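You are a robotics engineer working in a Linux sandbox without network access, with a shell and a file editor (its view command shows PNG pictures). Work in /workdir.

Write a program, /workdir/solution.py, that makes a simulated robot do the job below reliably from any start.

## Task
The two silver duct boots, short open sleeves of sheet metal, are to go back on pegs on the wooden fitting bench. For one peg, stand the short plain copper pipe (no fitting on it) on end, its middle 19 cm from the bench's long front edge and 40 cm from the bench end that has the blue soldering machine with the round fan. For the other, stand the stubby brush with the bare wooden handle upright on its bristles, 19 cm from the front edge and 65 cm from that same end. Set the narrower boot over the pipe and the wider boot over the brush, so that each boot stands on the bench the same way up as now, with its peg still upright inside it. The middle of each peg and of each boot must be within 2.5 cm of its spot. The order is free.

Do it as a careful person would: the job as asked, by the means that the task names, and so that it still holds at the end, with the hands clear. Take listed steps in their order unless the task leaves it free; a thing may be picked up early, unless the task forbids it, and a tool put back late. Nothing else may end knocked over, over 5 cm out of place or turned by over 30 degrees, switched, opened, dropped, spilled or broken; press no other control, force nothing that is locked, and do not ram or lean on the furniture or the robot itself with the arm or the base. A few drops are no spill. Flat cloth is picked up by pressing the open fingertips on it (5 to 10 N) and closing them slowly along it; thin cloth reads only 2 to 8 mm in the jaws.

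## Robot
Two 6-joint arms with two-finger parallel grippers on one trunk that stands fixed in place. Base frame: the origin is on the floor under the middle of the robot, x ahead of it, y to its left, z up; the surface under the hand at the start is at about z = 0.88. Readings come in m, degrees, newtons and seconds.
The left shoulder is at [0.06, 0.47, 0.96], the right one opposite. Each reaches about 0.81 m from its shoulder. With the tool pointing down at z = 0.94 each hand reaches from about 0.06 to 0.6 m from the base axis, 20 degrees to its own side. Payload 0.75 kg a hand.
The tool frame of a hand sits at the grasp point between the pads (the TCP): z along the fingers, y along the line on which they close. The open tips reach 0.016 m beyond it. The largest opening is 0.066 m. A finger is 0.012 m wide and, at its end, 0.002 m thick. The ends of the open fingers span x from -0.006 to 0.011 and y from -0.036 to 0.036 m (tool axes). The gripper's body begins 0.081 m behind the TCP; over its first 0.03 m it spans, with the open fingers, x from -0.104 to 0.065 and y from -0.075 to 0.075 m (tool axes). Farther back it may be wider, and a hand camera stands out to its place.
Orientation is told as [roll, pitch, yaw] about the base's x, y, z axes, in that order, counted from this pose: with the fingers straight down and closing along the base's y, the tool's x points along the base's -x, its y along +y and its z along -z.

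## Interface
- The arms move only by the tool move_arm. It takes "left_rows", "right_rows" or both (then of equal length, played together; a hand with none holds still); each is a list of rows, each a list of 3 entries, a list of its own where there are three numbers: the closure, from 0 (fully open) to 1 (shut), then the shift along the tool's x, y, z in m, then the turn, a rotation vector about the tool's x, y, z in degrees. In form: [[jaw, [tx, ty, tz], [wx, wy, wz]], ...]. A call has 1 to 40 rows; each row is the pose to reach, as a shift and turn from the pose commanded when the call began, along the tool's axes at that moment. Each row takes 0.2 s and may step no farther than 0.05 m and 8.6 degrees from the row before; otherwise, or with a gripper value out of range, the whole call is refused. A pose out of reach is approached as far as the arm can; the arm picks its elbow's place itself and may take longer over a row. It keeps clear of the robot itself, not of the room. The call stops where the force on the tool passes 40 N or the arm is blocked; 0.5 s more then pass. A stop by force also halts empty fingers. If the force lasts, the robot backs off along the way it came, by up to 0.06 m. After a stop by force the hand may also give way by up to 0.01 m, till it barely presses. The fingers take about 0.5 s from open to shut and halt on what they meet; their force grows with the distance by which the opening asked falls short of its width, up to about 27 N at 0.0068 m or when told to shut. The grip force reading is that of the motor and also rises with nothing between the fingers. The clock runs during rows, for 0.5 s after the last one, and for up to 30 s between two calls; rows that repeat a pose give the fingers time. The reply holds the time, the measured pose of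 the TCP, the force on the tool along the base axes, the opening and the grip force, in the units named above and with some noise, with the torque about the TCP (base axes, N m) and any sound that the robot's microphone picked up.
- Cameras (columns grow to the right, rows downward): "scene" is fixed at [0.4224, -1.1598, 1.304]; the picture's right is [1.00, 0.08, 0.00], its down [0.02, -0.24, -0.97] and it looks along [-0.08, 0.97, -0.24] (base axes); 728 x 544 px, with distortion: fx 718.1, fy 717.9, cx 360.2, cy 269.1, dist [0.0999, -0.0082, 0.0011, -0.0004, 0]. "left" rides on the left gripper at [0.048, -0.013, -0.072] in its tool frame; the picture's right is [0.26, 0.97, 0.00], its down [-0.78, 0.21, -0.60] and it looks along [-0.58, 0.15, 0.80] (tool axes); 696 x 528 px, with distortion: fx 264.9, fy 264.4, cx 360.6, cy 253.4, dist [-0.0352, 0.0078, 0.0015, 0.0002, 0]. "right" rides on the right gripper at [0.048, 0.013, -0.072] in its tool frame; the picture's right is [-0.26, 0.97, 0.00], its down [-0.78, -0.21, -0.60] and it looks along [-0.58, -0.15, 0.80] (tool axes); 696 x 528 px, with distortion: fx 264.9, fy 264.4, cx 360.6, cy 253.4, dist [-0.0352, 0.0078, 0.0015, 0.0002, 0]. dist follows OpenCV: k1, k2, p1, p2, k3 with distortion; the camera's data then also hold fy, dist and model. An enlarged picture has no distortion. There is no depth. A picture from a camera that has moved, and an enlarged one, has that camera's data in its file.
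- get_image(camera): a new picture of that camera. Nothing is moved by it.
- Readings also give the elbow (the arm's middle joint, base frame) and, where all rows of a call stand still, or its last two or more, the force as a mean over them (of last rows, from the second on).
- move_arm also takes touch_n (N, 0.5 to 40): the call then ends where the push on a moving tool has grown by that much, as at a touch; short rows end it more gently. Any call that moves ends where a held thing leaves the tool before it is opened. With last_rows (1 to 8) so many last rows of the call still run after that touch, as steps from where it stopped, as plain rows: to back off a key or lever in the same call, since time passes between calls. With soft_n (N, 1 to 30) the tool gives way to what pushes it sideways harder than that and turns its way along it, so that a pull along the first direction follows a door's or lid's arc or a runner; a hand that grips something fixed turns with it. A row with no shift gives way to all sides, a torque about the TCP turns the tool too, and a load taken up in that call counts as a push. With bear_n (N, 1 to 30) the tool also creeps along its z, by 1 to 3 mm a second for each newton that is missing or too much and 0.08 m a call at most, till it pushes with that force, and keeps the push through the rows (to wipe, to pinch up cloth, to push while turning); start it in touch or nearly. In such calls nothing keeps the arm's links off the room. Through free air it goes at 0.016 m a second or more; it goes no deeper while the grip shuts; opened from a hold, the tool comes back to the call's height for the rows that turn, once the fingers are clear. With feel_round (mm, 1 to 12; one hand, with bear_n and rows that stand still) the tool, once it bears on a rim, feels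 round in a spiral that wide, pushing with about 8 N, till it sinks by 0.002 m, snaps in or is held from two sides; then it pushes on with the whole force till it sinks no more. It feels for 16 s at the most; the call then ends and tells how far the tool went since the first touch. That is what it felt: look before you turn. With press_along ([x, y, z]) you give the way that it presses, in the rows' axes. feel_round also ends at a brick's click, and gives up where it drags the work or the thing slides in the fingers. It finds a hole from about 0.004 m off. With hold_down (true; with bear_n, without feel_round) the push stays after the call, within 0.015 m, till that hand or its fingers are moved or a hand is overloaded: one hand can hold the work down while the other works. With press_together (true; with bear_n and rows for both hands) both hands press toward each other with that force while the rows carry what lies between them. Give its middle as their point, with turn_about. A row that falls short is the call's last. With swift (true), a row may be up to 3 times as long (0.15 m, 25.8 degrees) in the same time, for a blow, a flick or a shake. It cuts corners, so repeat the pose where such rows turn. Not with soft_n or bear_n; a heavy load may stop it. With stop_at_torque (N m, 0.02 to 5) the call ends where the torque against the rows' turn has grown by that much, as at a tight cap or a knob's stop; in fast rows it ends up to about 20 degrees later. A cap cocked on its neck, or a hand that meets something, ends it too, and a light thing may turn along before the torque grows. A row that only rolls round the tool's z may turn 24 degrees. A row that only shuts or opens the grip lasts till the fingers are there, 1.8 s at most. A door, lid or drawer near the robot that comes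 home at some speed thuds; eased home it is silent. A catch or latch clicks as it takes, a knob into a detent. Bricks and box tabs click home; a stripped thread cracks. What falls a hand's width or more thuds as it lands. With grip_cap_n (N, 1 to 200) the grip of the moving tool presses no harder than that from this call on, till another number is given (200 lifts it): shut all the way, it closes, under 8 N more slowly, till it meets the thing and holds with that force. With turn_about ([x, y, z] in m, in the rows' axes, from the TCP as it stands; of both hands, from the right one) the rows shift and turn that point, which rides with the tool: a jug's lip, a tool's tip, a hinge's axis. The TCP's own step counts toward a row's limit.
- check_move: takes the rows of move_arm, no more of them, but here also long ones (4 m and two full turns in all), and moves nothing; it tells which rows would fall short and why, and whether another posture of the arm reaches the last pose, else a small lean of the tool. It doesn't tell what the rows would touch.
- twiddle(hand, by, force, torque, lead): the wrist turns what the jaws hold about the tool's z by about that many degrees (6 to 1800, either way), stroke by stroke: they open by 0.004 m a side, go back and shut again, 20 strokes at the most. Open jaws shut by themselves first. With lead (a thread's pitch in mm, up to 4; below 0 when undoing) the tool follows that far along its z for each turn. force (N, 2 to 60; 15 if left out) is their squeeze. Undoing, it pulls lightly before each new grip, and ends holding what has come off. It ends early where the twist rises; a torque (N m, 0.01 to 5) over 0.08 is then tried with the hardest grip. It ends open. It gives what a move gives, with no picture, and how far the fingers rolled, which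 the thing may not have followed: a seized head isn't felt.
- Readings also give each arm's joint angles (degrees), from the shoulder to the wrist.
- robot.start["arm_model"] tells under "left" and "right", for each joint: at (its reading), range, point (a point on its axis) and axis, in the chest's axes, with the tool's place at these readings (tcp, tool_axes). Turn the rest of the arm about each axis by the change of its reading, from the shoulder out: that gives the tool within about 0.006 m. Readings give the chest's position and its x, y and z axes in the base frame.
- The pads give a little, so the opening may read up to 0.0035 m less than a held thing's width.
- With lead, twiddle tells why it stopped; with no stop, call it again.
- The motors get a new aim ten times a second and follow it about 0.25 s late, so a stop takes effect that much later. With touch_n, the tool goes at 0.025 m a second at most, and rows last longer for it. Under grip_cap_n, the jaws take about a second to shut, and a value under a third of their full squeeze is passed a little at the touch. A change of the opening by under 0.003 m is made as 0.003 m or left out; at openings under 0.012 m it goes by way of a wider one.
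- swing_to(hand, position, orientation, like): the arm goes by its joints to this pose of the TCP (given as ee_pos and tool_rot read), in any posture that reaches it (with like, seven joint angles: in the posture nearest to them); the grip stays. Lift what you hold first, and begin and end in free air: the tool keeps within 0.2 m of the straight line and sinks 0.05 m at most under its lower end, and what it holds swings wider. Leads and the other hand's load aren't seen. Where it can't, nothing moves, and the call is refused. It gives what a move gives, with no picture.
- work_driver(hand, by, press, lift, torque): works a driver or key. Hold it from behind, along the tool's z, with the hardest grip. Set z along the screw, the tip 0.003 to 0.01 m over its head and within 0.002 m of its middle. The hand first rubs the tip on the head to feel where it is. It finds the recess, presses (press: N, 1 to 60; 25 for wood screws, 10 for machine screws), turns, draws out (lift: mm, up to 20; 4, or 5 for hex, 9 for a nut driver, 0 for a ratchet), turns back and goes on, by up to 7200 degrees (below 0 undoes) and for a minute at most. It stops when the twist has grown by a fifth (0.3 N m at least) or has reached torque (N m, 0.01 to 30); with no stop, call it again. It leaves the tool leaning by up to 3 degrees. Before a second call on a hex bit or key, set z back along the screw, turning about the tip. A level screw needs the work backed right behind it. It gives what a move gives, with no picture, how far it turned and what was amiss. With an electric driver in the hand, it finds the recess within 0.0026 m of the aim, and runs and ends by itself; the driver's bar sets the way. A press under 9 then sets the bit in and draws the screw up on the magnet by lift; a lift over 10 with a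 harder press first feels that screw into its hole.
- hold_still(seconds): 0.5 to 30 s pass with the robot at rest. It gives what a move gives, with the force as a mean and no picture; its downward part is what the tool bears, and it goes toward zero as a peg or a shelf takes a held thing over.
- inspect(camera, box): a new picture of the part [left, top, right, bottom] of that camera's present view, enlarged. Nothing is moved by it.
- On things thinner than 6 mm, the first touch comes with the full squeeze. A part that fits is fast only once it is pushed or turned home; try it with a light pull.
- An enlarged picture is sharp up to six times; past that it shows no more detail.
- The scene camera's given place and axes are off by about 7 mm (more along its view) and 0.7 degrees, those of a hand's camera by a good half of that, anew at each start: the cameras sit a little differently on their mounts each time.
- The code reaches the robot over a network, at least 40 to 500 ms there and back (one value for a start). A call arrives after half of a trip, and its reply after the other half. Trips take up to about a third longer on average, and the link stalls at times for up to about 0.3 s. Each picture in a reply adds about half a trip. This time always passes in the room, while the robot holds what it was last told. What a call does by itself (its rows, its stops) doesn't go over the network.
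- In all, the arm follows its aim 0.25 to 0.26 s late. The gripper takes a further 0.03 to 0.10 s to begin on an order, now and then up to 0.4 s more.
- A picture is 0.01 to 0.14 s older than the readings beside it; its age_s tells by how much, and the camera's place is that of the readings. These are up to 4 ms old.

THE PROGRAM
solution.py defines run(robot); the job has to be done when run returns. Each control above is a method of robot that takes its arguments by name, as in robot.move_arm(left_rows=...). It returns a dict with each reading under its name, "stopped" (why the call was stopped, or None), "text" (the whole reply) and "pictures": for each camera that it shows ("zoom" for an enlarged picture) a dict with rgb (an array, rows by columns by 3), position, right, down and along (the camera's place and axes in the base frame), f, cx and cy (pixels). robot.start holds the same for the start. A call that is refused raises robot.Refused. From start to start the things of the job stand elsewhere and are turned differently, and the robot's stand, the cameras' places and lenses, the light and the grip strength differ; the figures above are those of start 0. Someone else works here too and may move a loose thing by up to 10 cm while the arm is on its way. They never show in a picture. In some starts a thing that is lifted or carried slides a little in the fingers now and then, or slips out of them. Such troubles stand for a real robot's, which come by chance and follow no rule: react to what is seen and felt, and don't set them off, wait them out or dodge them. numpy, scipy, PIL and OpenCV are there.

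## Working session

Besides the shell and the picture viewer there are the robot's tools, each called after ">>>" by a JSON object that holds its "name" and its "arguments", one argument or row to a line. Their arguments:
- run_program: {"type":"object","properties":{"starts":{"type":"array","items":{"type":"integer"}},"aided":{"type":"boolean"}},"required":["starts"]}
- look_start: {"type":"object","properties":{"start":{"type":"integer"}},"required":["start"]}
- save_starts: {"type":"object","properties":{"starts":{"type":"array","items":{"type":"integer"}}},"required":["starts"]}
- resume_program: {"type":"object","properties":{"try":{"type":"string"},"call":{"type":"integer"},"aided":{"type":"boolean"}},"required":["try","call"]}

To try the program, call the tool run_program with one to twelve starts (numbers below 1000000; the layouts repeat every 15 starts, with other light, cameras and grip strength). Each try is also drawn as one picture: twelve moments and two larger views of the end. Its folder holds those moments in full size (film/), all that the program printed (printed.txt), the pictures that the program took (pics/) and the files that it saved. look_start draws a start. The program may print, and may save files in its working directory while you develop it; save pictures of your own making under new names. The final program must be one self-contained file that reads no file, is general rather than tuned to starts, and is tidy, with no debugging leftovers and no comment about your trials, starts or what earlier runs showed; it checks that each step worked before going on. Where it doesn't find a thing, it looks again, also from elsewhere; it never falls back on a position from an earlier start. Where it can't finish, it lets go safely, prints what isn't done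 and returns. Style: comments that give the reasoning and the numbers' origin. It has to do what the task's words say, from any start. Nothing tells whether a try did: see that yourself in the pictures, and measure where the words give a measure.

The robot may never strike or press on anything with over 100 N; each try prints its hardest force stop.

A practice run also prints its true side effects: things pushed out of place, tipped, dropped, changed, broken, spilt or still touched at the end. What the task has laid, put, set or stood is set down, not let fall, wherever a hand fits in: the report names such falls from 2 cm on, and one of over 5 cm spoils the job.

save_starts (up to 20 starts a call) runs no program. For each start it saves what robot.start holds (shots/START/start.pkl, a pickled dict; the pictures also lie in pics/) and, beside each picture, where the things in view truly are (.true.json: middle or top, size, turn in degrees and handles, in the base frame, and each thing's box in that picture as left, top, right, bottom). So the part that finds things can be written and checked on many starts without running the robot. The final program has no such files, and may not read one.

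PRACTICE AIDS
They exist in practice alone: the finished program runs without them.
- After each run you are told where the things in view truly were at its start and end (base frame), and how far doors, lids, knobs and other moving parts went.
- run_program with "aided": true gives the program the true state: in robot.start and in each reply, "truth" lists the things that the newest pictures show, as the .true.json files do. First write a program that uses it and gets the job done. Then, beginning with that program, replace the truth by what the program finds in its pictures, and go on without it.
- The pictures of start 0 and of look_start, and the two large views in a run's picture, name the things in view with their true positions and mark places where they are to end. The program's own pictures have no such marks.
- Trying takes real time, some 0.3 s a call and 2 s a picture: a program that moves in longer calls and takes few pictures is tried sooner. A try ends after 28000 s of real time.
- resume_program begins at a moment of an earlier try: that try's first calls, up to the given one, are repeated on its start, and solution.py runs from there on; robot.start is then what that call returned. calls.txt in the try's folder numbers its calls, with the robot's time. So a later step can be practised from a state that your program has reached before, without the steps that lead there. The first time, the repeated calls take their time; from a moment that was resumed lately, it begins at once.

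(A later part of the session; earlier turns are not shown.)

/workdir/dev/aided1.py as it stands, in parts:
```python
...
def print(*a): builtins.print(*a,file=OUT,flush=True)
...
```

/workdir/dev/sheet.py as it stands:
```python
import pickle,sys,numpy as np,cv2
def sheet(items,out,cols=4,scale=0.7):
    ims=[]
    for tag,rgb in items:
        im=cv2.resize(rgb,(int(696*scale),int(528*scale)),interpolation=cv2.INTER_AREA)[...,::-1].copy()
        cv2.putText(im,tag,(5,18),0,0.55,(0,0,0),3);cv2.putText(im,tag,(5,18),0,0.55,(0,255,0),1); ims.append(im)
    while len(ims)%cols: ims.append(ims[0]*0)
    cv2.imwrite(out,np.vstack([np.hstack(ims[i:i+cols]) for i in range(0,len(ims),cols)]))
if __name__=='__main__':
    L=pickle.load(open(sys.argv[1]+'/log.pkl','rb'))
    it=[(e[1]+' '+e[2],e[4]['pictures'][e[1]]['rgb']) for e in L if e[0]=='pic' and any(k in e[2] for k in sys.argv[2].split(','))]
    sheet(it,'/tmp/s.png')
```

```bash
cd /workdir; f(){ grep -v settle $1/out.txt | sed -e 's/\["stopped.*//' -e 's/ q \[.*\]//' -e 's/; the commanded pose now.*//' -e 's/ lag \[[^]]*\]//' -e "s/[{}':]//g" -e 's/  */ /g' | cut -c1-200; }; echo 13; f runs/005_start13 | sed -n '/truth pipe_around/,/truth pipe_after/p'; echo 9; f runs/005_start9 | grep -B3 -A2 stopped | grep -v "touch" | head -30;  for s in 0 2 3 6 7 9 11 13; do echo == $s; f runs/005_start$s | grep truth | grep -E "gripped|lifted|over|down|open" | awk '{printf "%s %s %s%s t%s z%s| ", $2,$4,$5,"",$10,$12} /open/{print ""}' | sed 's/[a-z]*_//2g'; done
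```

```text
13
 truth pipe_around centre [0.405, -0.18, 0.893], yaw 90.0, tilt 90, foot_top_z [0.88, 0.907]
 49.7 right grip pos [ 0.4102 -0.1817 0.8972] err [ 0.2 -0.8 -1.2] 0.0deg F [-12.8 -6.8 1.8] w 0.027 g 33.1 
 truth pipe_gripped centre [0.405, -0.177, 0.893], yaw 89.0, tilt 90, foot_top_z [0.88, 0.907]
 52.2 right lift pos [ 0.4083 -0.1842 0.9352] err [ -1.9 -2.5 -22. ] 3.0deg F [11.7 8.3 2.7] w 0.0 g 24.5
 truth pipe_lifted centre [0.402, -0.179, 0.893], yaw 90.0, tilt 90, foot_top_z [0.88, 0.907]
 57.0 right carry pos [ 0.4322 -0.1806 1.0037] err [-1.7 -1.9 3.4] 0.5deg F [-11.3 -18.3 -2.1] w 0.0 g 23.9 
 truth pipe_over centre [0.402, -0.179, 0.893], yaw 90.0, tilt 90, foot_top_z [0.88, 0.907]
 58.5 right lower pos [ 0.4352 -0.1771 0.9758] err [1.3 1.6 5.5] 1.0deg F [1.9 2.9 4.8] w 0.0 g 24.9 
 60.0 right lower pos [ 0.4338 -0.1785 0.9522] err [-0.1 0.2 -0.1] 0.2deg F [1.3 3.1 4.7] w 0.0 g 24.3 
 truth pipe_low centre [0.402, -0.179, 0.893], yaw 90.0, tilt 90, foot_top_z [0.88, 0.907]
 62.3 right touch pos [ 0.4339 -0.1785 0.9287] err [-0. 0.2 3.4] 0.2deg F [2. 5.7 8.4] w 0.0 g 24.0 
 truth pipe_down centre [0.402, -0.179, 0.893], yaw 90.0, tilt 90, foot_top_z [0.88, 0.907]
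 64.2 right grip pos [ 0.4344 -0.1795 0.9291] err [ 0.5 -1. 0.4] 1.0deg F [ 3.9 9.7 10.5] w 0.0458 g 0.0 
 truth pipe_open centre [0.423, -0.169, 0.893], yaw 90.0, tilt 90, foot_top_z [0.88, 0.907]
 66.3 right away pos [ 0.4106 -0.1396 0.9586] err [-0.5 -0.8 -7.9] 2.1deg F [-11. -21.6 -0.8] w 0.0463 g 0.1 
 67.6 right up pos [ 0.411 -0.1359 1.0084] err [ 0.4 3.7 -20.2] 2.6deg F [ 0.1 -0.6 -7.9] w 0.066 g 0.1 
 truth pipe_after centre [0.421, -0.167, 0.893], yaw 91.0, tilt 90, foot_top_z [0.88, 0.907]
9
 28.2 right lower pos [0.4437 0.0216 0.9796] err [1.1 2.9 5. ] 0.7deg F [-2. -4.2 2.5] w 0.0215 g 33.3 
 29.6 right lower pos [0.4418 0.0202 0.9575] err [-0.8 1.5 0.9] 0.4deg F [2.9 5.1 5.5] w 0.0215 g 32.8 
 truth brush_low centre [0.438, 0.022, 0.934], yaw 53.0, tilt 2, foot_top_z [0.89, 0.977]
 truth brush_down centre [0.438, 0.02, 0.925], yaw 51.0, tilt 2, foot_top_z [0.881, 0.968]
 33.5 right grip pos [0.4416 0.0179 0.9488] err [-0.1 -0.8 0.9] 0.5deg F [-12.7 -18.3 -4.5] w 0.0465 g 0.0 
== 0
brush_hover [0.338, -0.098, t0, z[0.88,| gripped [0.346, -0.093, t5, z[0.879,| lifted [0.344, -0.092, t4, z[0.914,| over [0.444, 0.066, t3, z[0.919,| down [0.448, 0.07, t4, z[0.88,| open [0.448, 0.068, t0, z[0.88,| 
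pipe_hover [0.405, -0.18, t90, z[0.88,| gripped [0.405, -0.18, t91, z[0.881,| lifted [0.403, -0.181, t93, z[0.917,| over [0.44, -0.182, t2, z[0.958,| down [0.442, -0.18, t1, z[0.88,| open [0.442, -0.179, t0, z[0.88,| 
narrow_hover [0.489, -0.27, t0, z[0.88,| gripped [0.486, -0.261, t1, z[0.88,| lifted [0.485, -0.261, t2, z[1.026,| over [0.442, -0.18, t1, z[1.022,| down [0.44, -0.18, t2, z[0.88,| open [0.441, -0.179, t0, z[0.88,| 
wide_hover [0.402, 0.185, t0, z[0.88,| gripped [0.394, 0.185, t0, z[0.88,| lifted [0.392, 0.184, t4, z[0.979,| over [0.435, 0.071, t4, z[1.007,| down [0.437, 0.069, t0, z[0.88,| open [0.437, 0.069, t0, z[0.88,| 
== 2
brush_hover [0.284, -0.074, t0, z[0.88,| gripped [0.284, -0.074, t0, z[0.88,| lifted [0.283, -0.072, t0, z[0.93,| over [0.39, 0.068, t0, z[0.926,| down [0.388, 0.071, t1, z[0.88,| open [0.388, 0.071, t0, z[0.88,| 
pipe_hover [0.306, -0.141, t90, z[0.88,| gripped [0.306, -0.143, t90, z[0.88,| lifted [0.304, -0.145, t92, z[0.918,| over [0.394, -0.177, t3, z[0.961,| down [0.395, -0.175, t0, z[0.88,| open [0.395, -0.176, t0, z[0.88,| 
narrow_hover [0.308, -0.389, t0, z[0.88,| gripped [0.308, -0.389, t1, z[0.88,| lifted [0.307, -0.391, t3, z[1.015,| over [0.392, -0.186, t3, z[1.031,| down [0.389, -0.182, t2, z[0.879,| open [0.389, -0.184, t0, z[0.88,| 
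wide_hover [0.307, 0.238, t0, z[0.88,| gripped [0.289, 0.252, t0, z[0.88,| lifted [0.289, 0.25, t4, z[0.975,| over [0.392, 0.07, t2, z[1.009,| down [0.39, 0.066, t0, z[0.88,| open [0.39, 0.066, t0, z[0.88,| 
== 3
brush_hover [0.382, -0.116, t0, z[0.88,| gripped [0.378, -0.112, t3, z[0.88,| lifted [0.378, -0.115, t4, z[0.908,| over [0.444, 0.07, t4, z[0.949,| down [0.441, 0.071, t3, z[0.88,| open [0.442, 0.068, t0, z[0.88,| 
pipe_hover [0.405, -0.18, t90, z[0.88,| gripped [0.405, -0.169, t90, z[0.877,| lifted [0.407, -0.177, t92, z[0.907,| over [0.435, -0.169, t4, z[0.954,| down [0.436, -0.165, t2, z[0.88,| open [0.437, -0.162, t1, z[0.88,| 
narrow_hover [0.489, -0.385, t0, z[0.88,| gripped [0.49, -0.388, t0, z[0.88,| lifted [0.491, -0.389, t2, z[1.01,| over [0.441, -0.177, t2, z[1.029,| down [0.442, -0.178, t0, z[0.88,| open [0.442, -0.178, t0, z[0.88,| 
wide_hover [0.38, 0.194, t0, z[0.88,| gripped [0.371, 0.216, t0, z[0.88,| lifted [0.369, 0.214, t6, z[0.966,| over [0.436, 0.072, t2, z[1.01,| down [0.438, 0.068, t0, z[0.88,| open [0.438, 0.068, t0, z[0.88,| 
== 6
brush_hover [0.291, -0.053, t0, z[0.88,| gripped [0.292, -0.053, t1, z[0.88,| lifted [0.291, -0.052, t2, z[0.923,| over [0.391, 0.115, t2, z[0.923,| down [0.389, 0.119, t0, z[0.88,| open [0.389, 0.12, t0, z[0.88,| 
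pipe_hover [0.355, -0.13, t90, z[0.88,| gripped [0.355, -0.134, t90, z[0.88,| lifted [0.354, -0.136, t92, z[0.916,| over [0.391, -0.127, t3, z[0.964,| down [0.392, -0.125, t3, z[0.89,| open [0.393, -0.127, t0, z[0.88,| 
narrow_hover [0.256, -0.253, t0, z[0.88,| gripped [0.262, -0.244, t2, z[0.88,| lifted [0.262, -0.244, t2, z[1.013,| over [0.383, -0.135, t1, z[1.029,| down [0.386, -0.134, t0, z[0.88,| open [0.386, -0.134, t0, z[0.88,| 
wide_hover [0.352, 0.266, t0, z[0.88,| gripped [0.356, 0.253, t0, z[0.88,| lifted [0.354, 0.254, t2, z[0.989,| over [0.388, 0.122, t2, z[1.007,| down [0.391, 0.12, t0, z[0.88,| open [0.391, 0.12, t0, z[0.88,| 
== 7
brush_hover [0.303, -0.065, t0, z[0.88,| gripped [0.302, -0.066, t1, z[0.88,| lifted [0.301, -0.066, t1, z[0.928,| over [0.389, 0.019, t2, z[0.913,| down [0.39, 0.021, t1, z[0.894,| open [0.393, 0.022, t0, z[0.88,| 
pipe_hover [0.355, -0.23, t90, z[0.88,| gripped [0.355, -0.231, t90, z[0.88,| lifted [0.352, -0.233, t93, z[0.918,| over [0.383, -0.215, t2, z[0.964,| down [0.387, -0.215, t1, z[0.88,| open [0.386, -0.215, t1, z[0.88,| 
narrow_hover [0.345, -0.434, t0, z[0.88,| gripped [0.342, -0.427, t7, z[0.878,| lifted [0.342, -0.429, t7, z[1.02,| over [0.387, -0.229, t6, z[1.023,| down [0.386, -0.23, t7, z[0.879,| open [0.386, -0.23, t0, z[0.88,| 
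wide_hover [0.262, 0.211, t0, z[0.88,| gripped [0.266, 0.205, t3, z[0.878,| lifted [0.268, 0.204, t4, z[0.987,| over [0.392, 0.028, t3, z[1.003,| down [0.391, 0.022, t2, z[0.879,| open [0.389, 0.023, t0, z[0.88,| 
== 9
brush_hover [0.357, -0.174, t0, z[0.88,| gripped [0.355, -0.173, t1, z[0.88,| lifted [0.354, -0.177, t2, z[0.91,| over [0.441, 0.017, t4, z[0.947,| down [0.438, 0.02, t2, z[0.881,| open [0.438, 0.019, t0, z[0.88,| 
pipe_hover [0.405, -0.23, t90, z[0.88,| gripped [0.405, -0.229, t90, z[0.88,| lifted [0.402, -0.231, t93, z[0.912,| over [0.437, -0.222, t4, z[0.962,| down [0.439, -0.22, t2, z[0.88,| open [0.441, -0.222, t1, z[0.88,| 
narrow_hover [0.421, -0.335, t0, z[0.88,| gripped [0.421, -0.328, t9, z[0.877,| lifted [0.42, -0.327, t7, z[1.004,| over [0.44, -0.229, t8, z[1.027,| down [0.437, -0.228, t8, z[0.879,| open [0.437, -0.231, t0, z[0.88,| 
wide_hover [0.389, 0.219, t0, z[0.88,| gripped [0.375, 0.226, t0, z[0.88,| lifted [0.373, 0.223, t5, z[0.968,| over [0.439, 0.021, t3, z[1.012,| down [0.44, 0.016, t0, z[0.88,| open [0.44, 0.016, t0, z[0.88,| 
== 11
brush_hover [0.39, -0.102, t0, z[0.88,| gripped [0.383, -0.106, t0, z[0.88,| lifted [0.383, -0.105, t2, z[0.909,| over [0.446, 0.071, t1, z[0.936,| down [0.44, 0.074, t2, z[0.88,| open [0.44, 0.075, t0, z[0.88,| 
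pipe_hover [0.405, -0.18, t90, z[0.88,| gripped [0.404, -0.184, t90, z[0.88,| lifted [0.401, -0.186, t92, z[0.921,| over [0.439, -0.181, t2, z[0.959,| down [0.439, -0.179, t1, z[0.88,| open [0.439, -0.179, t0, z[0.88,| 
narrow_hover [0.336, -0.298, t0, z[0.88,| gripped [0.33, -0.306, t0, z[0.88,| lifted [0.33, -0.305, t2, z[1.012,| over [0.438, -0.181, t1, z[1.033,| down [0.441, -0.179, t0, z[0.88,| open [0.441, -0.179, t0, z[0.88,| 
wide_hover [0.443, 0.313, t0, z[0.88,| gripped [0.447, 0.304, t2, z[0.879,| lifted [0.458, 0.302, t7, z[0.981,| over [0.44, 0.066, t10, z[1.01,| down [0.443, 0.061, t7, z[0.88,| open [0.44, 0.063, t0, z[0.88,| 
== 13
brush_hover [0.359, -0.063, t0, z[0.88,| gripped [0.364, -0.06, t1, z[0.88,| lifted [0.362, -0.057, t3, z[0.906,| over [0.441, 0.066, t2, z[0.928,| down [0.439, 0.071, t2, z[0.89,| open [0.437, 0.069, t0, z[0.88,| 
pipe_hover [0.405, -0.18, t90, z[0.88,| gripped [0.405, -0.177, t90, z[0.88,| lifted [0.402, -0.179, t90, z[0.88,| over [0.402, -0.179, t90, z[0.88,| down [0.402, -0.179, t90, z[0.88,| open [0.423, -0.169, t90, z[0.88,| 
narrow_hover [0.373, -0.364, t0, z[0.88,| gripped [0.366, -0.355, t0, z[0.88,| lifted [0.365, -0.353, t4, z[1.008,| over [0.441, -0.178, t3, z[1.025,| down [0.441, -0.172, t4, z[0.901,| open [0.437, -0.164, t17, z[0.874,| 
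wide_hover [0.351, 0.301, t0, z[0.88,| gripped [0.336, 0.317, t0, z[0.88,| lifted [0.337, 0.316, t2, z[0.979,| over [0.439, 0.074, t3, z[1.002,| down [0.438, 0.071, t0, z[0.88,| open [0.438, 0.071, t0, z[0.88,| 
```

```bash
cd /workdir; cat > dev/f.sh <<'EOF'
grep -v settle $1/out.txt | sed -e 's/\["stopped.*//' -e 's/; the commanded pose now.*//' -e 's/ lag \[[^]]*\]//' -e "s/[{}':]//g" -e 's/  */ /g' | cut -c1-260
EOF
grep -n -i -B2 -A1 "stopped" runs/005_start9/out.txt | grep -v "changed by" | cut -c1-330 | tail -12;  sh dev/f.sh runs/005_start9 | sed -n '/plan pipe/,/truth pipe_gripped/p'; sh dev/f.sh runs/005_start3 | sed -n '/plan pipe/,/truth pipe_lifted/p'; grep -h "touch " runs/005_*/out.txt | sed -e 's/\["stopped.*//' -e 's/; the commanded pose now.*//' -e 's/ lag \[[^]]*\]//' -e 's/ q \[.*\]//' -e 's/(.*//' -e 's/  */ /g' | cut -c1-150
```

```text
48:  47.8 right down       pos [ 0.4137 -0.2285  0.919 ] err [ 3.7  1.5 21. ] 2.6deg lag [ 5.4  6.1 57.3] F [-5.7 -3.9 -2.8] w 0.0653 g 0.1 q [29.1 30.9 75.3 11.4 93.7 29.3] stopped in row 4 (right hand): the force on the tool passed its limit at 40 N (the readings are from after the stop); the commanded pose is now the measured
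49-  48.8 right settle     pos [ 0.414  -0.2283  0.9189] err [ 4.   1.7 20.9] 2.8deg lag [10.5  8.  77.9] F [17.2 11.2 26. ] w 0.0653 g 0.0 q [29.1 30.8 75.5 11.4 93.3 28.8]  ['stops so far: 1, the hardest at 40 N']
50:  50.0 right settle     pos [ 0.4136 -0.2282  0.9192] err [ 3.6  1.8 21.2] 2.8deg lag [16.  10.2 98.6] F [-6.2 -3.4 -2.1] w 0.0653 g 0.0 q [29.1 30.6 75.7 11.4 93.1 28.4] stopped in row 1 (right hand): the force on the tool passed its limit at 43 N (the readings are from after the stop); the commanded pose is now the measured
51-  50.9 right settle     pos [ 0.4139 -0.2281  0.919 ] err [ 3.9  1.9 21. ] 2.9deg lag [ 22.8  12.8 118.9] F [ 0.3 -1.  19.8] w 0.0653 g 0.0 q [29.1 30.6 75.7 11.4 93.  28.3]  ['stops so far: 2, the hardest at 43 N']
--
60-  62.8 right lower      pos [ 0.4365 -0.2149  0.9548] err [-0.2  0.2  0.7] 0.1deg lag [ 13.3   9.7 109.7] F [2.6 4.1 5. ] w 0.0271 g 32.7 q [ 53.   45.   63.5 -53.2 112.8 126.5]  ['stops so far: 2, the hardest at 43 N']
61-      truth pipe_low {'centre': [0.44, -0.22, 0.951], 'yaw': 19.0, 'tilt': 3, 'foot_top_z': [0.895, 1.007]}
63-      truth pipe_down {'centre': [0.439, -0.22, 0.936], 'yaw': 19.0, 'tilt': 2, 'foot_top_z': [0.88, 0.991]}
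--
87-  94.4 right lower      pos [ 0.4102 -0.2666  0.965 ] err [-0.3  0.3  0.6] 0.3deg lag [ 10.1   8.  101.7] F [3.2 0.3 6.1] w 0.0063 g 33.4 q [  17.5   19.1   87.6   26.3   88.5 -122.3]  ['stops so far: 2, the hardest at 43 N']
88-      truth narrow_low {'centre': [0.437, -0.228, 0.934], 'yaw': -166.0, 'tilt': 8, 'foot_top_z': [0.881, 0.987]}
90-      truth narrow_down {'centre': [0.437, -0.228, 0.932], 'yaw': -166.0, 'tilt': 8, 'foot_top_z': [0.879, 0.985]}
plan pipe 9.85 right (0.06, 65, np.float64(-0.0), 0) [29. 33. 77. 12. 92. 27.] [ 51. 44. 67. -51. 110. 127.]
 travel lowest 1.0330104819551775
 43.4 right travel pos [ 0.405 -0.2317 1.0368] err [-5. -1.7 3.8] 0.4deg F [-18.6 -11.2 -7.4] w 0.0653 g 0.0 q [ 29.1 27.7 58.5 12.8 115.5 32.6] 
 truth pipe_high centre [0.405, -0.23, 0.893], yaw 90.0, tilt 90, foot_top_z [0.88, 0.907]
 45.0 right hover pos [ 0.4107 -0.2265 0.9476] err [0.7 3.5 4.6] 0.8deg F [4.1 2.4 7.2] w 0.0653 g 0.1 q [29.2 30.3 71.1 12.2 99.9 28.5] 
 truth pipe_hover centre [0.405, -0.23, 0.893], yaw 90.0, tilt 90, foot_top_z [0.88, 0.907]
 46.1 right hover pos [ 0.4095 -0.2304 0.9284] err [-0.5 -0.4 0.4] 0.3deg F [3.7 3.6 6. ] w 0.0653 g 0.0 q [28.9 30.9 74. 11.9 96.9 28.2] 
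 47.8 right down pos [ 0.4137 -0.2285 0.919 ] err [ 3.7 1.5 21. ] 2.6deg F [-5.7 -3.9 -2.8] w 0.0653 g 0.1 q [29.1 30.9 75.3 11.4 93.7 29.3] stopped in row 4 (right hand) the force on the tool passed its limit at 40 N (the readings are from after the stop); th
 truth pipe_around centre [0.405, -0.23, 0.893], yaw 90.0, tilt 90, foot_top_z [0.88, 0.907]
 52.4 right grip pos [ 0.4121 -0.2281 0.9082] err [ -1.8 0. -10.8] 1.6deg F [1.2 0.8 8.4] w 0.0271 g 33.2 q [29. 31.9 76. 11.8 92.8 27.5] [stops so far 2, the hardest at 43 N]
 truth pipe_gripped centre [0.405, -0.229, 0.893], yaw 92.0, tilt 90, foot_top_z [0.88, 0.907]
plan pipe 0.75 right (0.06, 65, np.float64(-0.0), 0) [34. 39. 67. 14. 95. 32.] [ 57. 44. 67. -56. 103. 121.]
 travel lowest 1.0329897014230416
 40.3 right travel pos [ 0.4073 -0.1868 1.0352] err [-2.7 -6.8 2.2] 0.4deg F [-22. -13.8 -9.5] w 0.066 g 0.1 q [ 33.3 34.6 47.1 15.2 118.7 38.5] 
 truth pipe_high centre [0.405, -0.18, 0.893], yaw 90.0, tilt 90, foot_top_z [0.88, 0.907]
 42.0 right hover pos [ 0.4111 -0.1764 0.9457] err [1.1 3.6 2.7] 0.5deg F [3.7 1.4 5.9] w 0.066 g 0.0 q [ 34. 36.5 60.8 14.1 103. 35.1] 
 truth pipe_hover centre [0.405, -0.18, 0.893], yaw 90.0, tilt 90, foot_top_z [0.88, 0.907]
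 43.0 right hover pos [ 0.4096 -0.1785 0.9285] err [-0.4 1.5 0.5] 0.5deg F [3.7 2.1 6. ] w 0.066 g 0.0 q [ 34. 37. 63.3 13.7 100.7 33.5] 
 44.4 right down pos [ 0.4093 -0.1803 0.901 ] err [-0.7 -0.3 3. ] 0.8deg F [10.1 5.9 13.7] w 0.0657 g 0.1 q [33.5 37.9 67.1 14.1 95.9 31.9] 
 truth pipe_around centre [0.405, -0.18, 0.893], yaw 90.0, tilt 90, foot_top_z [0.88, 0.907]
 48.5 right grip pos [ 0.4085 -0.1711 0.9006] err [-0.9 8.8 -0.6] 1.0deg F [-6.9 0.8 14.6] w 0.026 g 33.2 q [34.5 38.2 66.4 14.2 95.2 33.6] 
 truth pipe_gripped centre [0.405, -0.169, 0.894], yaw 89.0, tilt 90, foot_top_z [0.877, 0.911]
 50.0 right lift pos [ 0.4104 -0.1792 0.9328] err [ 1.9 -8.1 -27.8] 3.9deg F [-10.7 -6.2 -6.7] w 0.026 g 32.9 q [ 34.2 38.7 60. 12.9 104.3 36.1] 
 truth pipe_lifted centre [0.407, -0.177, 0.926], yaw 88.0, tilt 92, foot_top_z [0.907, 0.945]
 36.1 left touch pos [0.4397 0.0625 0.9459] err [ 2.2 -0.1 17.9] 1.9deg F [-3.1 5.5 -1.4] w 0.0216 g 27.0 stopped in row 10 
 67.3 right touch pos [ 0.4412 -0.179 0.9412] err [ 0.7 0.7 15.1] 0.3deg F [2.8 5.2 0.3] w 0.0248 g 27.3 stopped in row 5 
 102.7 right touch pos [ 0.3978 -0.1997 0.9588] err [ 0.2 -0.1 16.1] 0.7deg F [1. 0.3 1.1] w 0.0032 g 27.3 stopped in row 6 
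 136.0 left touch pos [0.38 0.1027 0.9561] err [-0.2 -2.1 14.7] 1.6deg F [ 1.3 -2.8 0.5] w 0.0032 g 27.3 stopped in row 7 
 32.5 left touch pos [0.4445 0.0741 0.9459] err [-1.8 1.8 17.7] 0.4deg F [-7.9 6.3 -4.6] w 0.0215 g 33.0 stopped in row 6 
 61.6 right touch pos [ 0.4382 -0.1769 0.9385] err [-0.9 0.7 14. ] 0.5deg F [-4.8 -7.7 -0.9] w 0.0266 g 33.1 stopped in row 6 
 88.6 right touch pos [ 0.4591 -0.2202 0.9607] err [ 0.9 0.9 15.2] 0.9deg F [9.2 6.2 6.2] w 0.003 g 33.3 stopped in row 7 
 113.8 left touch pos [0.3709 0.0608 0.9591] err [-0.4 0.3 18.9] 0.4deg F [-7.9 8.1 -5.6] w 0.0041 g 33.6 stopped in row 4 
 32.8 left touch pos [0.4359 0.0701 0.9523] err [-1. 1.8 25.3] 0.6deg F [-5.3 5.8 -4.7] w 0.0216 g 33.3 stopped in row 7 
 62.3 right touch pos [ 0.4339 -0.1785 0.9287] err [-0. 0.2 3.4] 0.2deg F [2. 5.7 8.4] w 0.0 g 24.0 
 94.4 right touch pos [ 0.4072 -0.1515 0.9871] err [-0.8 4.3 41.5] 3.4deg F [-4.2 -5.4 -3.3] w 0.0031 g 32.9 stopped in row 5 
 122.4 left touch pos [0.3684 0.0852 0.9623] err [-0.6 -1. 19. ] 1.1deg F [-0.2 -0.3 1.2] w 0.0031 g 32.8 stopped in row 6 
 45.7 left touch pos [0.3874 0.0712 0.945 ] err [-2.3 1.1 16.1] 0.9deg F [-10.1 10.8 -4.7] w 0.022 g 33.0 stopped in row 9 
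 87.7 right touch pos [ 0.3885 -0.1753 0.9351] err [ 1.3 0.6 11.4] 0.8deg F [ 1.5 2. -0.6] w 0.0271 g 32.7 stopped in row 8 
 126.6 right touch pos [ 0.3408 -0.165 0.9588] err [-0.6 0.8 14.7] 0.2deg F [-4.6 -4.4 -3.8] w 0.0062 g 32.9 stopped in row 6 
 163.4 left touch pos [0.3228 0.0479 0.9583] err [-1. -2. 14.2] 1.0deg F [ 8.7 -15.5 8.8] w 0.0031 g 33.3 stopped in row 6 
 28.6 right touch pos [0.4455 0.0681 0.9443] err [-0.8 1.1 16.5] 0.8deg F [-4.8 -5.9 -2.2] w 0.0214 g 33.0 stopped in row 2 
 59.9 right touch pos [ 0.4353 -0.1741 0.9345] err [ 0.4 1.2 11. ] 0.5deg F [-2.3 -4.2 -2.2] w 0.026 g 33.2 stopped in row 7 
 89.0 right touch pos [ 0.4524 -0.227 0.9591] err [ 0.9 -1.4 15.7] 1.1deg F [7.8 4. 2.8] w 0.0056 g 32.5 stopped in row 5 
 115.3 left touch pos [0.3708 0.0824 0.9604] err [-1.1 -1.1 14.8] 1.2deg F [ 5.2 -6.7 4.1] w 0.0031 g 32.9 stopped in row 6 
 43.9 left touch pos [0.3876 0.121 0.9418] err [-0.4 -0.6 14.9] 0.9deg F [-6. 5.1 -3.6] w 0.022 g 33.0 stopped in row 10 
 78.0 right touch pos [ 0.3894 -0.1254 0.9472] err [-0.9 -0.5 20.5] 0.3deg F [-3.2 -9.5 -2.6] w 0.0264 g 32.6 stopped in row 3 
 114.0 right touch pos [ 0.3397 -0.1417 0.9655] err [ 0.4 -0.5 21.2] 0.2deg F [-6.3 -6.1 -4.3] w 0.0031 g 32.5 stopped in row 4 
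 151.3 left touch pos [0.3215 0.1138 0.9583] err [ 0.6 -0.8 16.7] 0.4deg F [ 2.7 -2.1 0.6] w 0.0031 g 32.6 stopped in row 6 
 31.5 left touch pos [0.3904 0.0225 0.9572] err [ 0.5 0.2 28.7] 0.6deg F [ 5.8 -8.9 3.4] w 0.0219 g 33.2 stopped in row 2 
 59.6 right touch pos [ 0.3878 -0.2268 0.9357] err [ 1.8 0.5 11.6] 0.6deg F [-0.4 0.8 -1.2] w 0.0258 g 32.8 stopped in row 7 
 91.8 right touch pos [ 0.3832 -0.2787 0.9585] err [-0.7 -1.6 21.9] 0.5deg F [-13.1 -6.7 -5. ] w 0.006 g 32.7 stopped in row 4 
 123.6 left touch pos [0.3387 0.0783 0.9604] err [ 0.5 -0.3 18.9] 0.7deg F [ 0.7 0.4 -1.2] w 0.006 g 32.7 stopped in row 5 
 31.8 right touch pos [0.4417 0.0187 0.9479] err [-0.9 0. 18.3] 0.5deg F [-14.7 -17.9 -6.1] w 0.0215 g 32.7 stopped in row 6 
 65.0 right touch pos [ 0.436 -0.2155 0.9389] err [-0.7 -0.4 11.8] 0.3deg F [ 1.4 0.3 -0.2] w 0.0271 g 33.0 stopped in row 6 
 95.9 right touch pos [ 0.4096 -0.2666 0.9627] err [-0.9 0.3 25.3] 0.4deg F [-6.8 -2.1 -2.9] w 0.0063 g 33.0 stopped in row 3 
 125.1 left touch pos [0.373 0.0242 0.9569] err [-0.5 -1.9 12.7] 1.6deg F [ 14.6 -17.6 6.8] w 0.003 g 32.8
```

```bash
cd /workdir
cat > /tmp/t.py <<'EOF'
import pickle,numpy as np,sys
sys.path.insert(0,'/workdir/dev'); from sheet import sheet
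it=[]
for s in (0,2,3,6,7,9,11,13):
    L=pickle.load(open(f'/workdir/runs/005_start{s}/log.pkl','rb')); last={}
    for e in L:
        if e[0]=='pic':
            if e[2] in('survey','park'): it.append((f'{s} {e[1]}',e[4]['pictures'][e[1]]['rgb']))
            for t in e[4]['truth']:
                if 'centre' in t:
                    n=t['name']
                    if n in last and np.linalg.norm(np.subtract(t['centre'],last[n][0]))>0.02 and ('high' in e[2] or 'hover' in e[2] or 'around' in e[2] or e[2] in('survey','park','parked')): print(s,n,last[n],'->',t['centre'],t['yaw'],e[2])
                    last[n]=(t['centre'],t['yaw'],e[2])
sheet([x for i,x in enumerate(it) if i%6 in(0,2,3)],'/tmp/s.png',cols=6,scale=0.5)
EOF
python3 /tmp/t.py
```

```text
0 lugged cable ([0.605, 0.138, 0.891], -90.0, 'survey') -> [0.65, 0.138, 0.891] -90.0 survey
0 sleeved cable ([0.605, 0.282, 0.891], -90.0, 'survey') -> [0.65, 0.282, 0.891] -90.0 survey
0 sleeved cable ([0.65, 0.282, 0.891], -90.0, 'survey') -> [0.605, 0.282, 0.891] -90.0 park
0 lugged cable ([0.65, 0.138, 0.891], -90.0, 'survey') -> [0.605, 0.138, 0.891] -90.0 brush_high
0 lugged cable ([0.605, 0.138, 0.891], -90.0, 'brush_high') -> [0.65, 0.138, 0.891] -90.0 brush_high
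0 lugged cable ([0.65, 0.138, 0.891], -90.0, 'brush_high') -> [0.605, 0.138, 0.891] -90.0 brush_hover
0 lugged cable ([0.605, 0.138, 0.891], -90.0, 'brush_hover') -> [0.65, 0.138, 0.891] -90.0 brush_hover
0 lugged cable ([0.65, 0.138, 0.891], -90.0, 'brush_hover') -> [0.695, 0.138, 0.891] -90.0 brush_hover
0 lugged cable ([0.695, 0.138, 0.891], -90.0, 'brush_hover') -> [0.605, 0.138, 0.891] -90.0 brush_around
0 lugged cable ([0.605, 0.138, 0.891], -90.0, 'brush_around') -> [0.65, 0.138, 0.891] -90.0 brush_around
0 lugged cable ([0.65, 0.138, 0.891], -90.0, 'brush_around') -> [0.695, 0.138, 0.891] -90.0 brush_around
0 lugged cable ([0.695, 0.138, 0.891], -90.0, 'brush_after') -> [0.605, 0.138, 0.891] -90.0 pipe_high
0 sleeved cable ([0.695, 0.282, 0.891], -90.0, 'brush_after') -> [0.605, 0.282, 0.891] -90.0 pipe_high
0 lugged cable ([0.605, 0.138, 0.891], -90.0, 'pipe_high') -> [0.65, 0.138, 0.891] -90.0 pipe_high
0 lugged cable ([0.65, 0.138, 0.891], -90.0, 'pipe_high') -> [0.605, 0.138, 0.891] -90.0 pipe_hover
0 lugged cable ([0.605, 0.138, 0.891], -90.0, 'pipe_hover') -> [0.65, 0.138, 0.891] -90.0 pipe_hover
0 lugged cable ([0.65, 0.138, 0.891], -90.0, 'pipe_hover') -> [0.695, 0.138, 0.891] -90.0 pipe_hover
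0 lugged cable ([0.695, 0.138, 0.891], -90.0, 'pipe_hover') -> [0.605, 0.138, 0.891] -90.0 pipe_around
0 lugged cable ([0.605, 0.138, 0.891], -90.0, 'pipe_around') -> [0.65, 0.138, 0.891] -90.0 pipe_around
0 lugged cable ([0.65, 0.138, 0.891], -90.0, 'pipe_around') -> [0.695, 0.138, 0.891] -90.0 pipe_around
0 lugged cable ([0.695, 0.138, 0.891], -90.0, 'pipe_after') -> [0.605, 0.138, 0.891] -90.0 narrow_hover
0 sleeved cable ([0.605, 0.282, 0.891], -90.0, 'wide_high') -> [0.65, 0.282, 0.891] -90.0 wide_high
0 lugged cable ([0.605, 0.138, 0.891], -90.0, 'wide_high') -> [0.65, 0.138, 0.891] -90.0 wide_high
0 sleeved cable ([0.65, 0.282, 0.891], -90.0, 'wide_high') -> [0.695, 0.282, 0.891] -90.0 wide_high
0 lugged cable ([0.65, 0.138, 0.891], -90.0, 'wide_high') -> [0.695, 0.138, 0.891] -90.0 wide_high
0 hundred and fifty millimetre duct collar ([0.417, 0.247, 0.925], 121.0, 'wide_high') -> [0.402, 0.185, 0.925] 119.0 wide_hover
0 sleeved cable ([0.695, 0.282, 0.891], -90.0, 'wide_high') -> [0.605, 0.282, 0.891] -90.0 wide_hover
0 lugged cable ([0.695, 0.138, 0.891], -90.0, 'wide_high') -> [0.605, 0.138, 0.891] -90.0 wide_hover
0 sleeved cable ([0.605, 0.282, 0.891], -90.0, 'wide_hover') -> [0.65, 0.282, 0.891] -90.0 wide_hover
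0 lugged cable ([0.605, 0.138, 0.891], -90.0, 'wide_hover') -> [0.65, 0.138, 0.891] -90.0 wide_hover
0 sleeved cable ([0.65, 0.282, 0.891], -90.0, 'wide_hover') -> [0.695, 0.282, 0.891] -90.0 wide_hover
0 lugged cable ([0.65, 0.138, 0.891], -90.0, 'wide_hover') -> [0.695, 0.138, 0.891] -90.0 wide_hover
0 lugged cable ([0.695, 0.138, 0.891], -90.0, 'wide_hover') -> [0.605, 0.138, 0.891] -90.0 wide_around
0 sleeved cable ([0.695, 0.282, 0.891], -90.0, 'wide_hover') -> [0.605, 0.282, 0.891] -90.0 wide_around
0 lugged cable ([0.605, 0.138, 0.891], -90.0, 'wide_around') -> [0.65, 0.138, 0.891] -90.0 wide_around
0 sleeved cable ([0.605, 0.282, 0.891], -90.0, 'wide_around') -> [0.65, 0.282, 0.891] -90.0 wide_around
0 lugged cable ([0.65, 0.138, 0.891], -90.0, 'wide_around') -> [0.695, 0.138, 0.891] -90.0 wide_around
0 sleeved cable ([0.65, 0.282, 0.891], -90.0, 'wide_around') -> [0.695, 0.282, 0.891] -90.0 wide_around
2 lugged cable ([0.555, 0.138, 0.891], -90.0, 'survey') -> [0.6, 0.138, 0.891] -90.0 survey
2 sleeved cable ([0.555, 0.282, 0.891], -90.0, 'survey') -> [0.6, 0.282, 0.891] -90.0 survey
2 lugged cable ([0.6, 0.138, 0.891], -90.0, 'survey') -> [0.645, 0.138, 0.891] -90.0 survey
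2 sleeved cable ([0.6, 0.282, 0.891], -90.0, 'survey') -> [0.645, 0.282, 0.891] -90.0 survey
2 sleeved cable ([0.645, 0.282, 0.891], -90.0, 'survey') -> [0.555, 0.282, 0.891] -90.0 park
2 sleeved cable ([0.555, 0.282, 0.891], -90.0, 'park') -> [0.6, 0.282, 0.891] -90.0 park
2 press joint ([0.531, 0.65, 0.898], -89.0, 'park') -> [0.577, 0.65, 0.898] -91.0 park
2 sleeved cable ([0.6, 0.282, 0.891], -90.0, 'park') -> [0.555, 0.282, 0.891] -90.0 survey
2 press joint ([0.577, 0.65, 0.898], -91.0, 'park') -> [0.531, 0.65, 0.898] -89.0 survey
2 sleeved cable ([0.555, 0.282, 0.891], -90.0, 'survey') -> [0.6, 0.282, 0.891] -90.0 survey
2 press joint ([0.531, 0.65, 0.898], -89.0, 'survey') -> [0.577, 0.65, 0.898] -91.0 survey
2 sleeved cable ([0.6, 0.282, 0.891], -90.0, 'survey') -> [0.555, 0.282, 0.891] -90.0 survey
2 press joint ([0.577, 0.65, 0.898], -91.0, 'survey') -> [0.531, 0.65, 0.898] -89.0 survey
2 sleeved cable ([0.555, 0.282, 0.891], -90.0, 'survey') -> [0.6, 0.282, 0.891] -90.0 survey
2 press joint ([0.531, 0.65, 0.898], -89.0, 'survey') -> [0.577, 0.65, 0.898] -91.0 survey
2 sleeved cable ([0.6, 0.282, 0.891], -90.0, 'survey') -> [0.555, 0.282, 0.891] -90.0 survey
2 press joint ([0.577, 0.65, 0.898], -91.0, 'survey') -> [0.531, 0.65, 0.898] -89.0 survey
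2 sleeved cable ([0.555, 0.282, 0.891], -90.0, 'survey') -> [0.6, 0.282, 0.891] -90.0 survey
2 press joint ([0.531, 0.65, 0.898], -89.0, 'survey') -> [0.577, 0.65, 0.898] -91.0 survey
2 sleeved cable ([0.6, 0.282, 0.891], -90.0, 'survey') -> [0.555, 0.282, 0.891] -90.0 park
2 press joint ([0.577, 0.65, 0.898], -91.0, 'survey') -> [0.531, 0.65, 0.898] -89.0 park
2 sleeved cable ([0.555, 0.282, 0.891], -90.0, 'park') -> [0.6, 0.282, 0.891] -90.0 park
2 press joint ([0.531, 0.65, 0.898], -89.0, 'park') -> [0.577, 0.65, 0.898] -91.0 park
2 sleeved cable ([0.6, 0.282, 0.891], -90.0, 'park') -> [0.555, 0.282, 0.891] -90.0 parked
2 press joint ([0.577, 0.65, 0.898], -91.0, 'park') -> [0.531, 0.65, 0.898] -89.0 parked
2 sleeved cable ([0.555, 0.282, 0.891], -90.0, 'parked') -> [0.6, 0.282, 0.891] -90.0 parked
2 press joint ([0.531, 0.65, 0.898], -89.0, 'parked') -> [0.577, 0.65, 0.898] -91.0 parked
2 lugged cable ([0.645, 0.138, 0.891], -90.0, 'survey') -> [0.555, 0.138, 0.891] -90.0 brush_high
2 lugged cable ([0.555, 0.138, 0.891], -90.0, 'brush_high') -> [0.6, 0.138, 0.891] -90.0 brush_high
2 lugged cable ([0.6, 0.138, 0.891], -90.0, 'brush_high') -> [0.645, 0.138, 0.891] -90.0 brush_high
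2 lugged cable ([0.645, 0.138, 0.891], -90.0, 'brush_high') -> [0.555, 0.138, 0.891] -90.0 brush_hover
2 lugged cable ([0.555, 0.138, 0.891], -90.0, 'brush_hover') -> [0.6, 0.138, 0.891] -90.0 brush_hover
2 lugged cable ([0.6, 0.138, 0.891], -90.0, 'brush_hover') -> [0.645, 0.138, 0.891] -90.0 brush_hover
2 lugged cable ([0.645, 0.138, 0.891], -90.0, 'brush_hover') -> [0.555, 0.138, 0.891] -90.0 brush_around
2 lugged cable ([0.555, 0.138, 0.891], -90.0, 'brush_around') -> [0.6, 0.138, 0.891] -90.0 brush_around
2 lugged cable ([0.6, 0.138, 0.891], -90.0, 'brush_around') -> [0.645, 0.138, 0.891] -90.0 brush_around
2 lugged cable ([0.645, 0.138, 0.891], -90.0, 'brush_after') -> [0.555, 0.138, 0.891] -90.0 pipe_high
2 lugged cable ([0.555, 0.138, 0.891], -90.0, 'pipe_high') -> [0.6, 0.138, 0.891] -90.0 pipe_high
2 rough pipe end ([0.355, -0.18, 0.893], 90.0, 'pipe_high') -> [0.306, -0.141, 0.893] 89.0 pipe_hover
2 lugged cable ([0.6, 0.138, 0.891], -90.0, 'pipe_high') -> [0.555, 0.138, 0.891] -90.0 pipe_hover
2 lugged cable ([0.555, 0.138, 0.891], -90.0, 'pipe_hover') -> [0.6, 0.138, 0.891] -90.0 pipe_hover
2 lugged cable ([0.6, 0.138, 0.891], -90.0, 'pipe_hover') -> [0.645, 0.138, 0.891] -90.0 pipe_hover
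2 lugged cable ([0.645, 0.138, 0.891], -90.0, 'pipe_hover') -> [0.555, 0.138, 0.891] -90.0 pipe_around
2 lugged cable ([0.555, 0.138, 0.891], -90.0, 'pipe_around') -> [0.6, 0.138, 0.891] -90.0 pipe_around
2 lugged cable ([0.6, 0.138, 0.891], -90.0, 'pipe_around') -> [0.645, 0.138, 0.891] -90.0 pipe_around
2 lugged cable ([0.6, 0.138, 0.891], -90.0, 'narrow_after') -> [0.555, 0.138, 0.891] -90.0 wide_high
2 sleeved cable ([0.6, 0.282, 0.891], -90.0, 'narrow_after') -> [0.555, 0.282, 0.891] -90.0 wide_high
2 lugged cable ([0.555, 0.138, 0.891], -90.0, 'wide_high') -> [0.6, 0.138, 0.891] -90.0 wide_high
2 sleeved cable ([0.555, 0.282, 0.891], -90.0, 'wide_high') -> [0.6, 0.282, 0.891] -90.0 wide_high
2 lugged cable ([0.6, 0.138, 0.891], -90.0, 'wide_high') -> [0.645, 0.138, 0.891] -90.0 wide_high
2 sleeved cable ([0.6, 0.282, 0.891], -90.0, 'wide_high') -> [0.645, 0.282, 0.891] -90.0 wide_high
2 lugged cable ([0.645, 0.138, 0.891], -90.0, 'wide_high') -> [0.555, 0.138, 0.891] -90.0 wide_hover
2 sleeved cable ([0.645, 0.282, 0.891], -90.0, 'wide_high') -> [0.555, 0.282, 0.891] -90.0 wide_hover
2 lugged cable ([0.555, 0.138, 0.891], -90.0, 'wide_hover') -> [0.6, 0.138, 0.891] -90.0 wide_hover
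2 sleeved cable ([0.555, 0.282, 0.891], -90.0, 'wide_hover') -> [0.6, 0.282, 0.891] -90.0 wide_hover
2 lugged cable ([0.6, 0.138, 0.891], -90.0, 'wide_hover') -> [0.645, 0.138, 0.891] -90.0 wide_hover
2 sleeved cable ([0.6, 0.282, 0.891], -90.0, 'wide_hover') -> [0.645, 0.282, 0.891] -90.0 wide_hover
2 lugged cable ([0.645, 0.138, 0.891], -90.0, 'wide_hover') -> [0.555, 0.138, 0.891] -90.0 wide_around
2 sleeved cable ([0.645, 0.282, 0.891], -90.0, 'wide_hover') -> [0.555, 0.282, 0.891] -90.0 wide_around
2 lugged cable ([0.555, 0.138, 0.891], -90.0, 'wide_around') -> [0.6, 0.138, 0.891] -90.0 wide_around
2 sleeved cable ([0.555, 0.282, 0.891], -90.0, 'wide_around') -> [0.6, 0.282, 0.891] -90.0 wide_around
2 lugged cable ([0.6, 0.138, 0.891], -90.0, 'wide_around') -> [0.645, 0.138, 0.891] -90.0 wide_around
2 sleeved cable ([0.6, 0.282, 0.891], -90.0, 'wide_around') -> [0.645, 0.282, 0.891] -90.0 wide_around
3 lugged cable ([0.605, 0.138, 0.891], -90.0, 'survey') -> [0.65, 0.138, 0.891] -90.0 survey
3 sleeved cable ([0.605, 0.282, 0.891], -90.0, 'survey') -> [0.65, 0.282, 0.891] -90.0 survey
3 sleeved cable ([0.65, 0.282, 0.891], -90.0, 'survey') -> [0.605, 0.282, 0.891] -90.0 park
3 lugged cable ([0.65, 0.138, 0.891], -90.0, 'survey') -> [0.605, 0.138, 0.891] -90.0 brush_high
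3 lugged cable ([0.605, 0.138, 0.891], -90.0, 'brush_high') -> [0.65, 0.138, 0.891] -90.0 brush_high
3 lugged cable ([0.65, 0.138, 0.891], -90.0, 'brush_high') -> [0.605, 0.138, 0.891] -90.0 brush_hover
3 lugged cable ([0.605, 0.138, 0.891], -90.0, 'brush_hover') -> [0.65, 0.138, 0.891] -90.0 brush_hover
3 lugged cable ([0.65, 0.138, 0.891], -90.0, 'brush_hover') -> [0.695, 0.138, 0.891] -90.0 brush_hover
3 lugged cable ([0.695, 0.138, 0.891], -90.0, 'brush_hover') -> [0.605, 0.138, 0.891] -90.0 brush_around
3 lugged cable ([0.605, 0.138, 0.891], -90.0, 'brush_around') -> [0.65, 0.138, 0.891] -90.0 brush_around
3 lugged cable ([0.65, 0.138, 0.891], -90.0, 'brush_around') -> [0.695, 0.138, 0.891] -90.0 brush_around
3 lugged cable ([0.695, 0.138, 0.891], -90.0, 'brush_after') -> [0.605, 0.138, 0.891] -90.0 pipe_high
3 lugged cable ([0.605, 0.138, 0.891], -90.0, 'pipe_high') -> [0.65, 0.138, 0.891] -90.0 pipe_high
3 sleeved cable ([0.695, 0.282, 0.891], -90.0, 'brush_after') -> [0.605, 0.282, 0.891] -90.0 pipe_high
3 lugged cable ([0.65, 0.138, 0.891], -90.0, 'pipe_high') -> [0.605, 0.138, 0.891] -90.0 pipe_hover
3 lugged cable ([0.605, 0.138, 0.891], -90.0, 'pipe_hover') -> [0.65, 0.138, 0.891] -90.0 pipe_hover
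3 lugged cable ([0.65, 0.138, 0.891], -90.0, 'pipe_hover') -> [0.695, 0.138, 0.891] -90.0 pipe_hover
3 lugged cable ([0.695, 0.138, 0.891], -90.0, 'pipe_hover') -> [0.605, 0.138, 0.891] -90.0 pipe_around
3 lugged cable ([0.605, 0.138, 0.891], -90.0, 'pipe_around') -> [0.65, 0.138, 0.891] -90.0 pipe_around
3 lugged cable ([0.65, 0.138, 0.891], -90.0, 'pipe_around') -> [0.695, 0.138, 0.891] -90.0 pipe_aroundTraceback (most recent call last):
  File "/tmp/t.py", line 13, in <module>
    last[n]=(t['centre'],t['yaw'],e[2])
                         ~^^^^^^^
KeyError: 'yaw'
```

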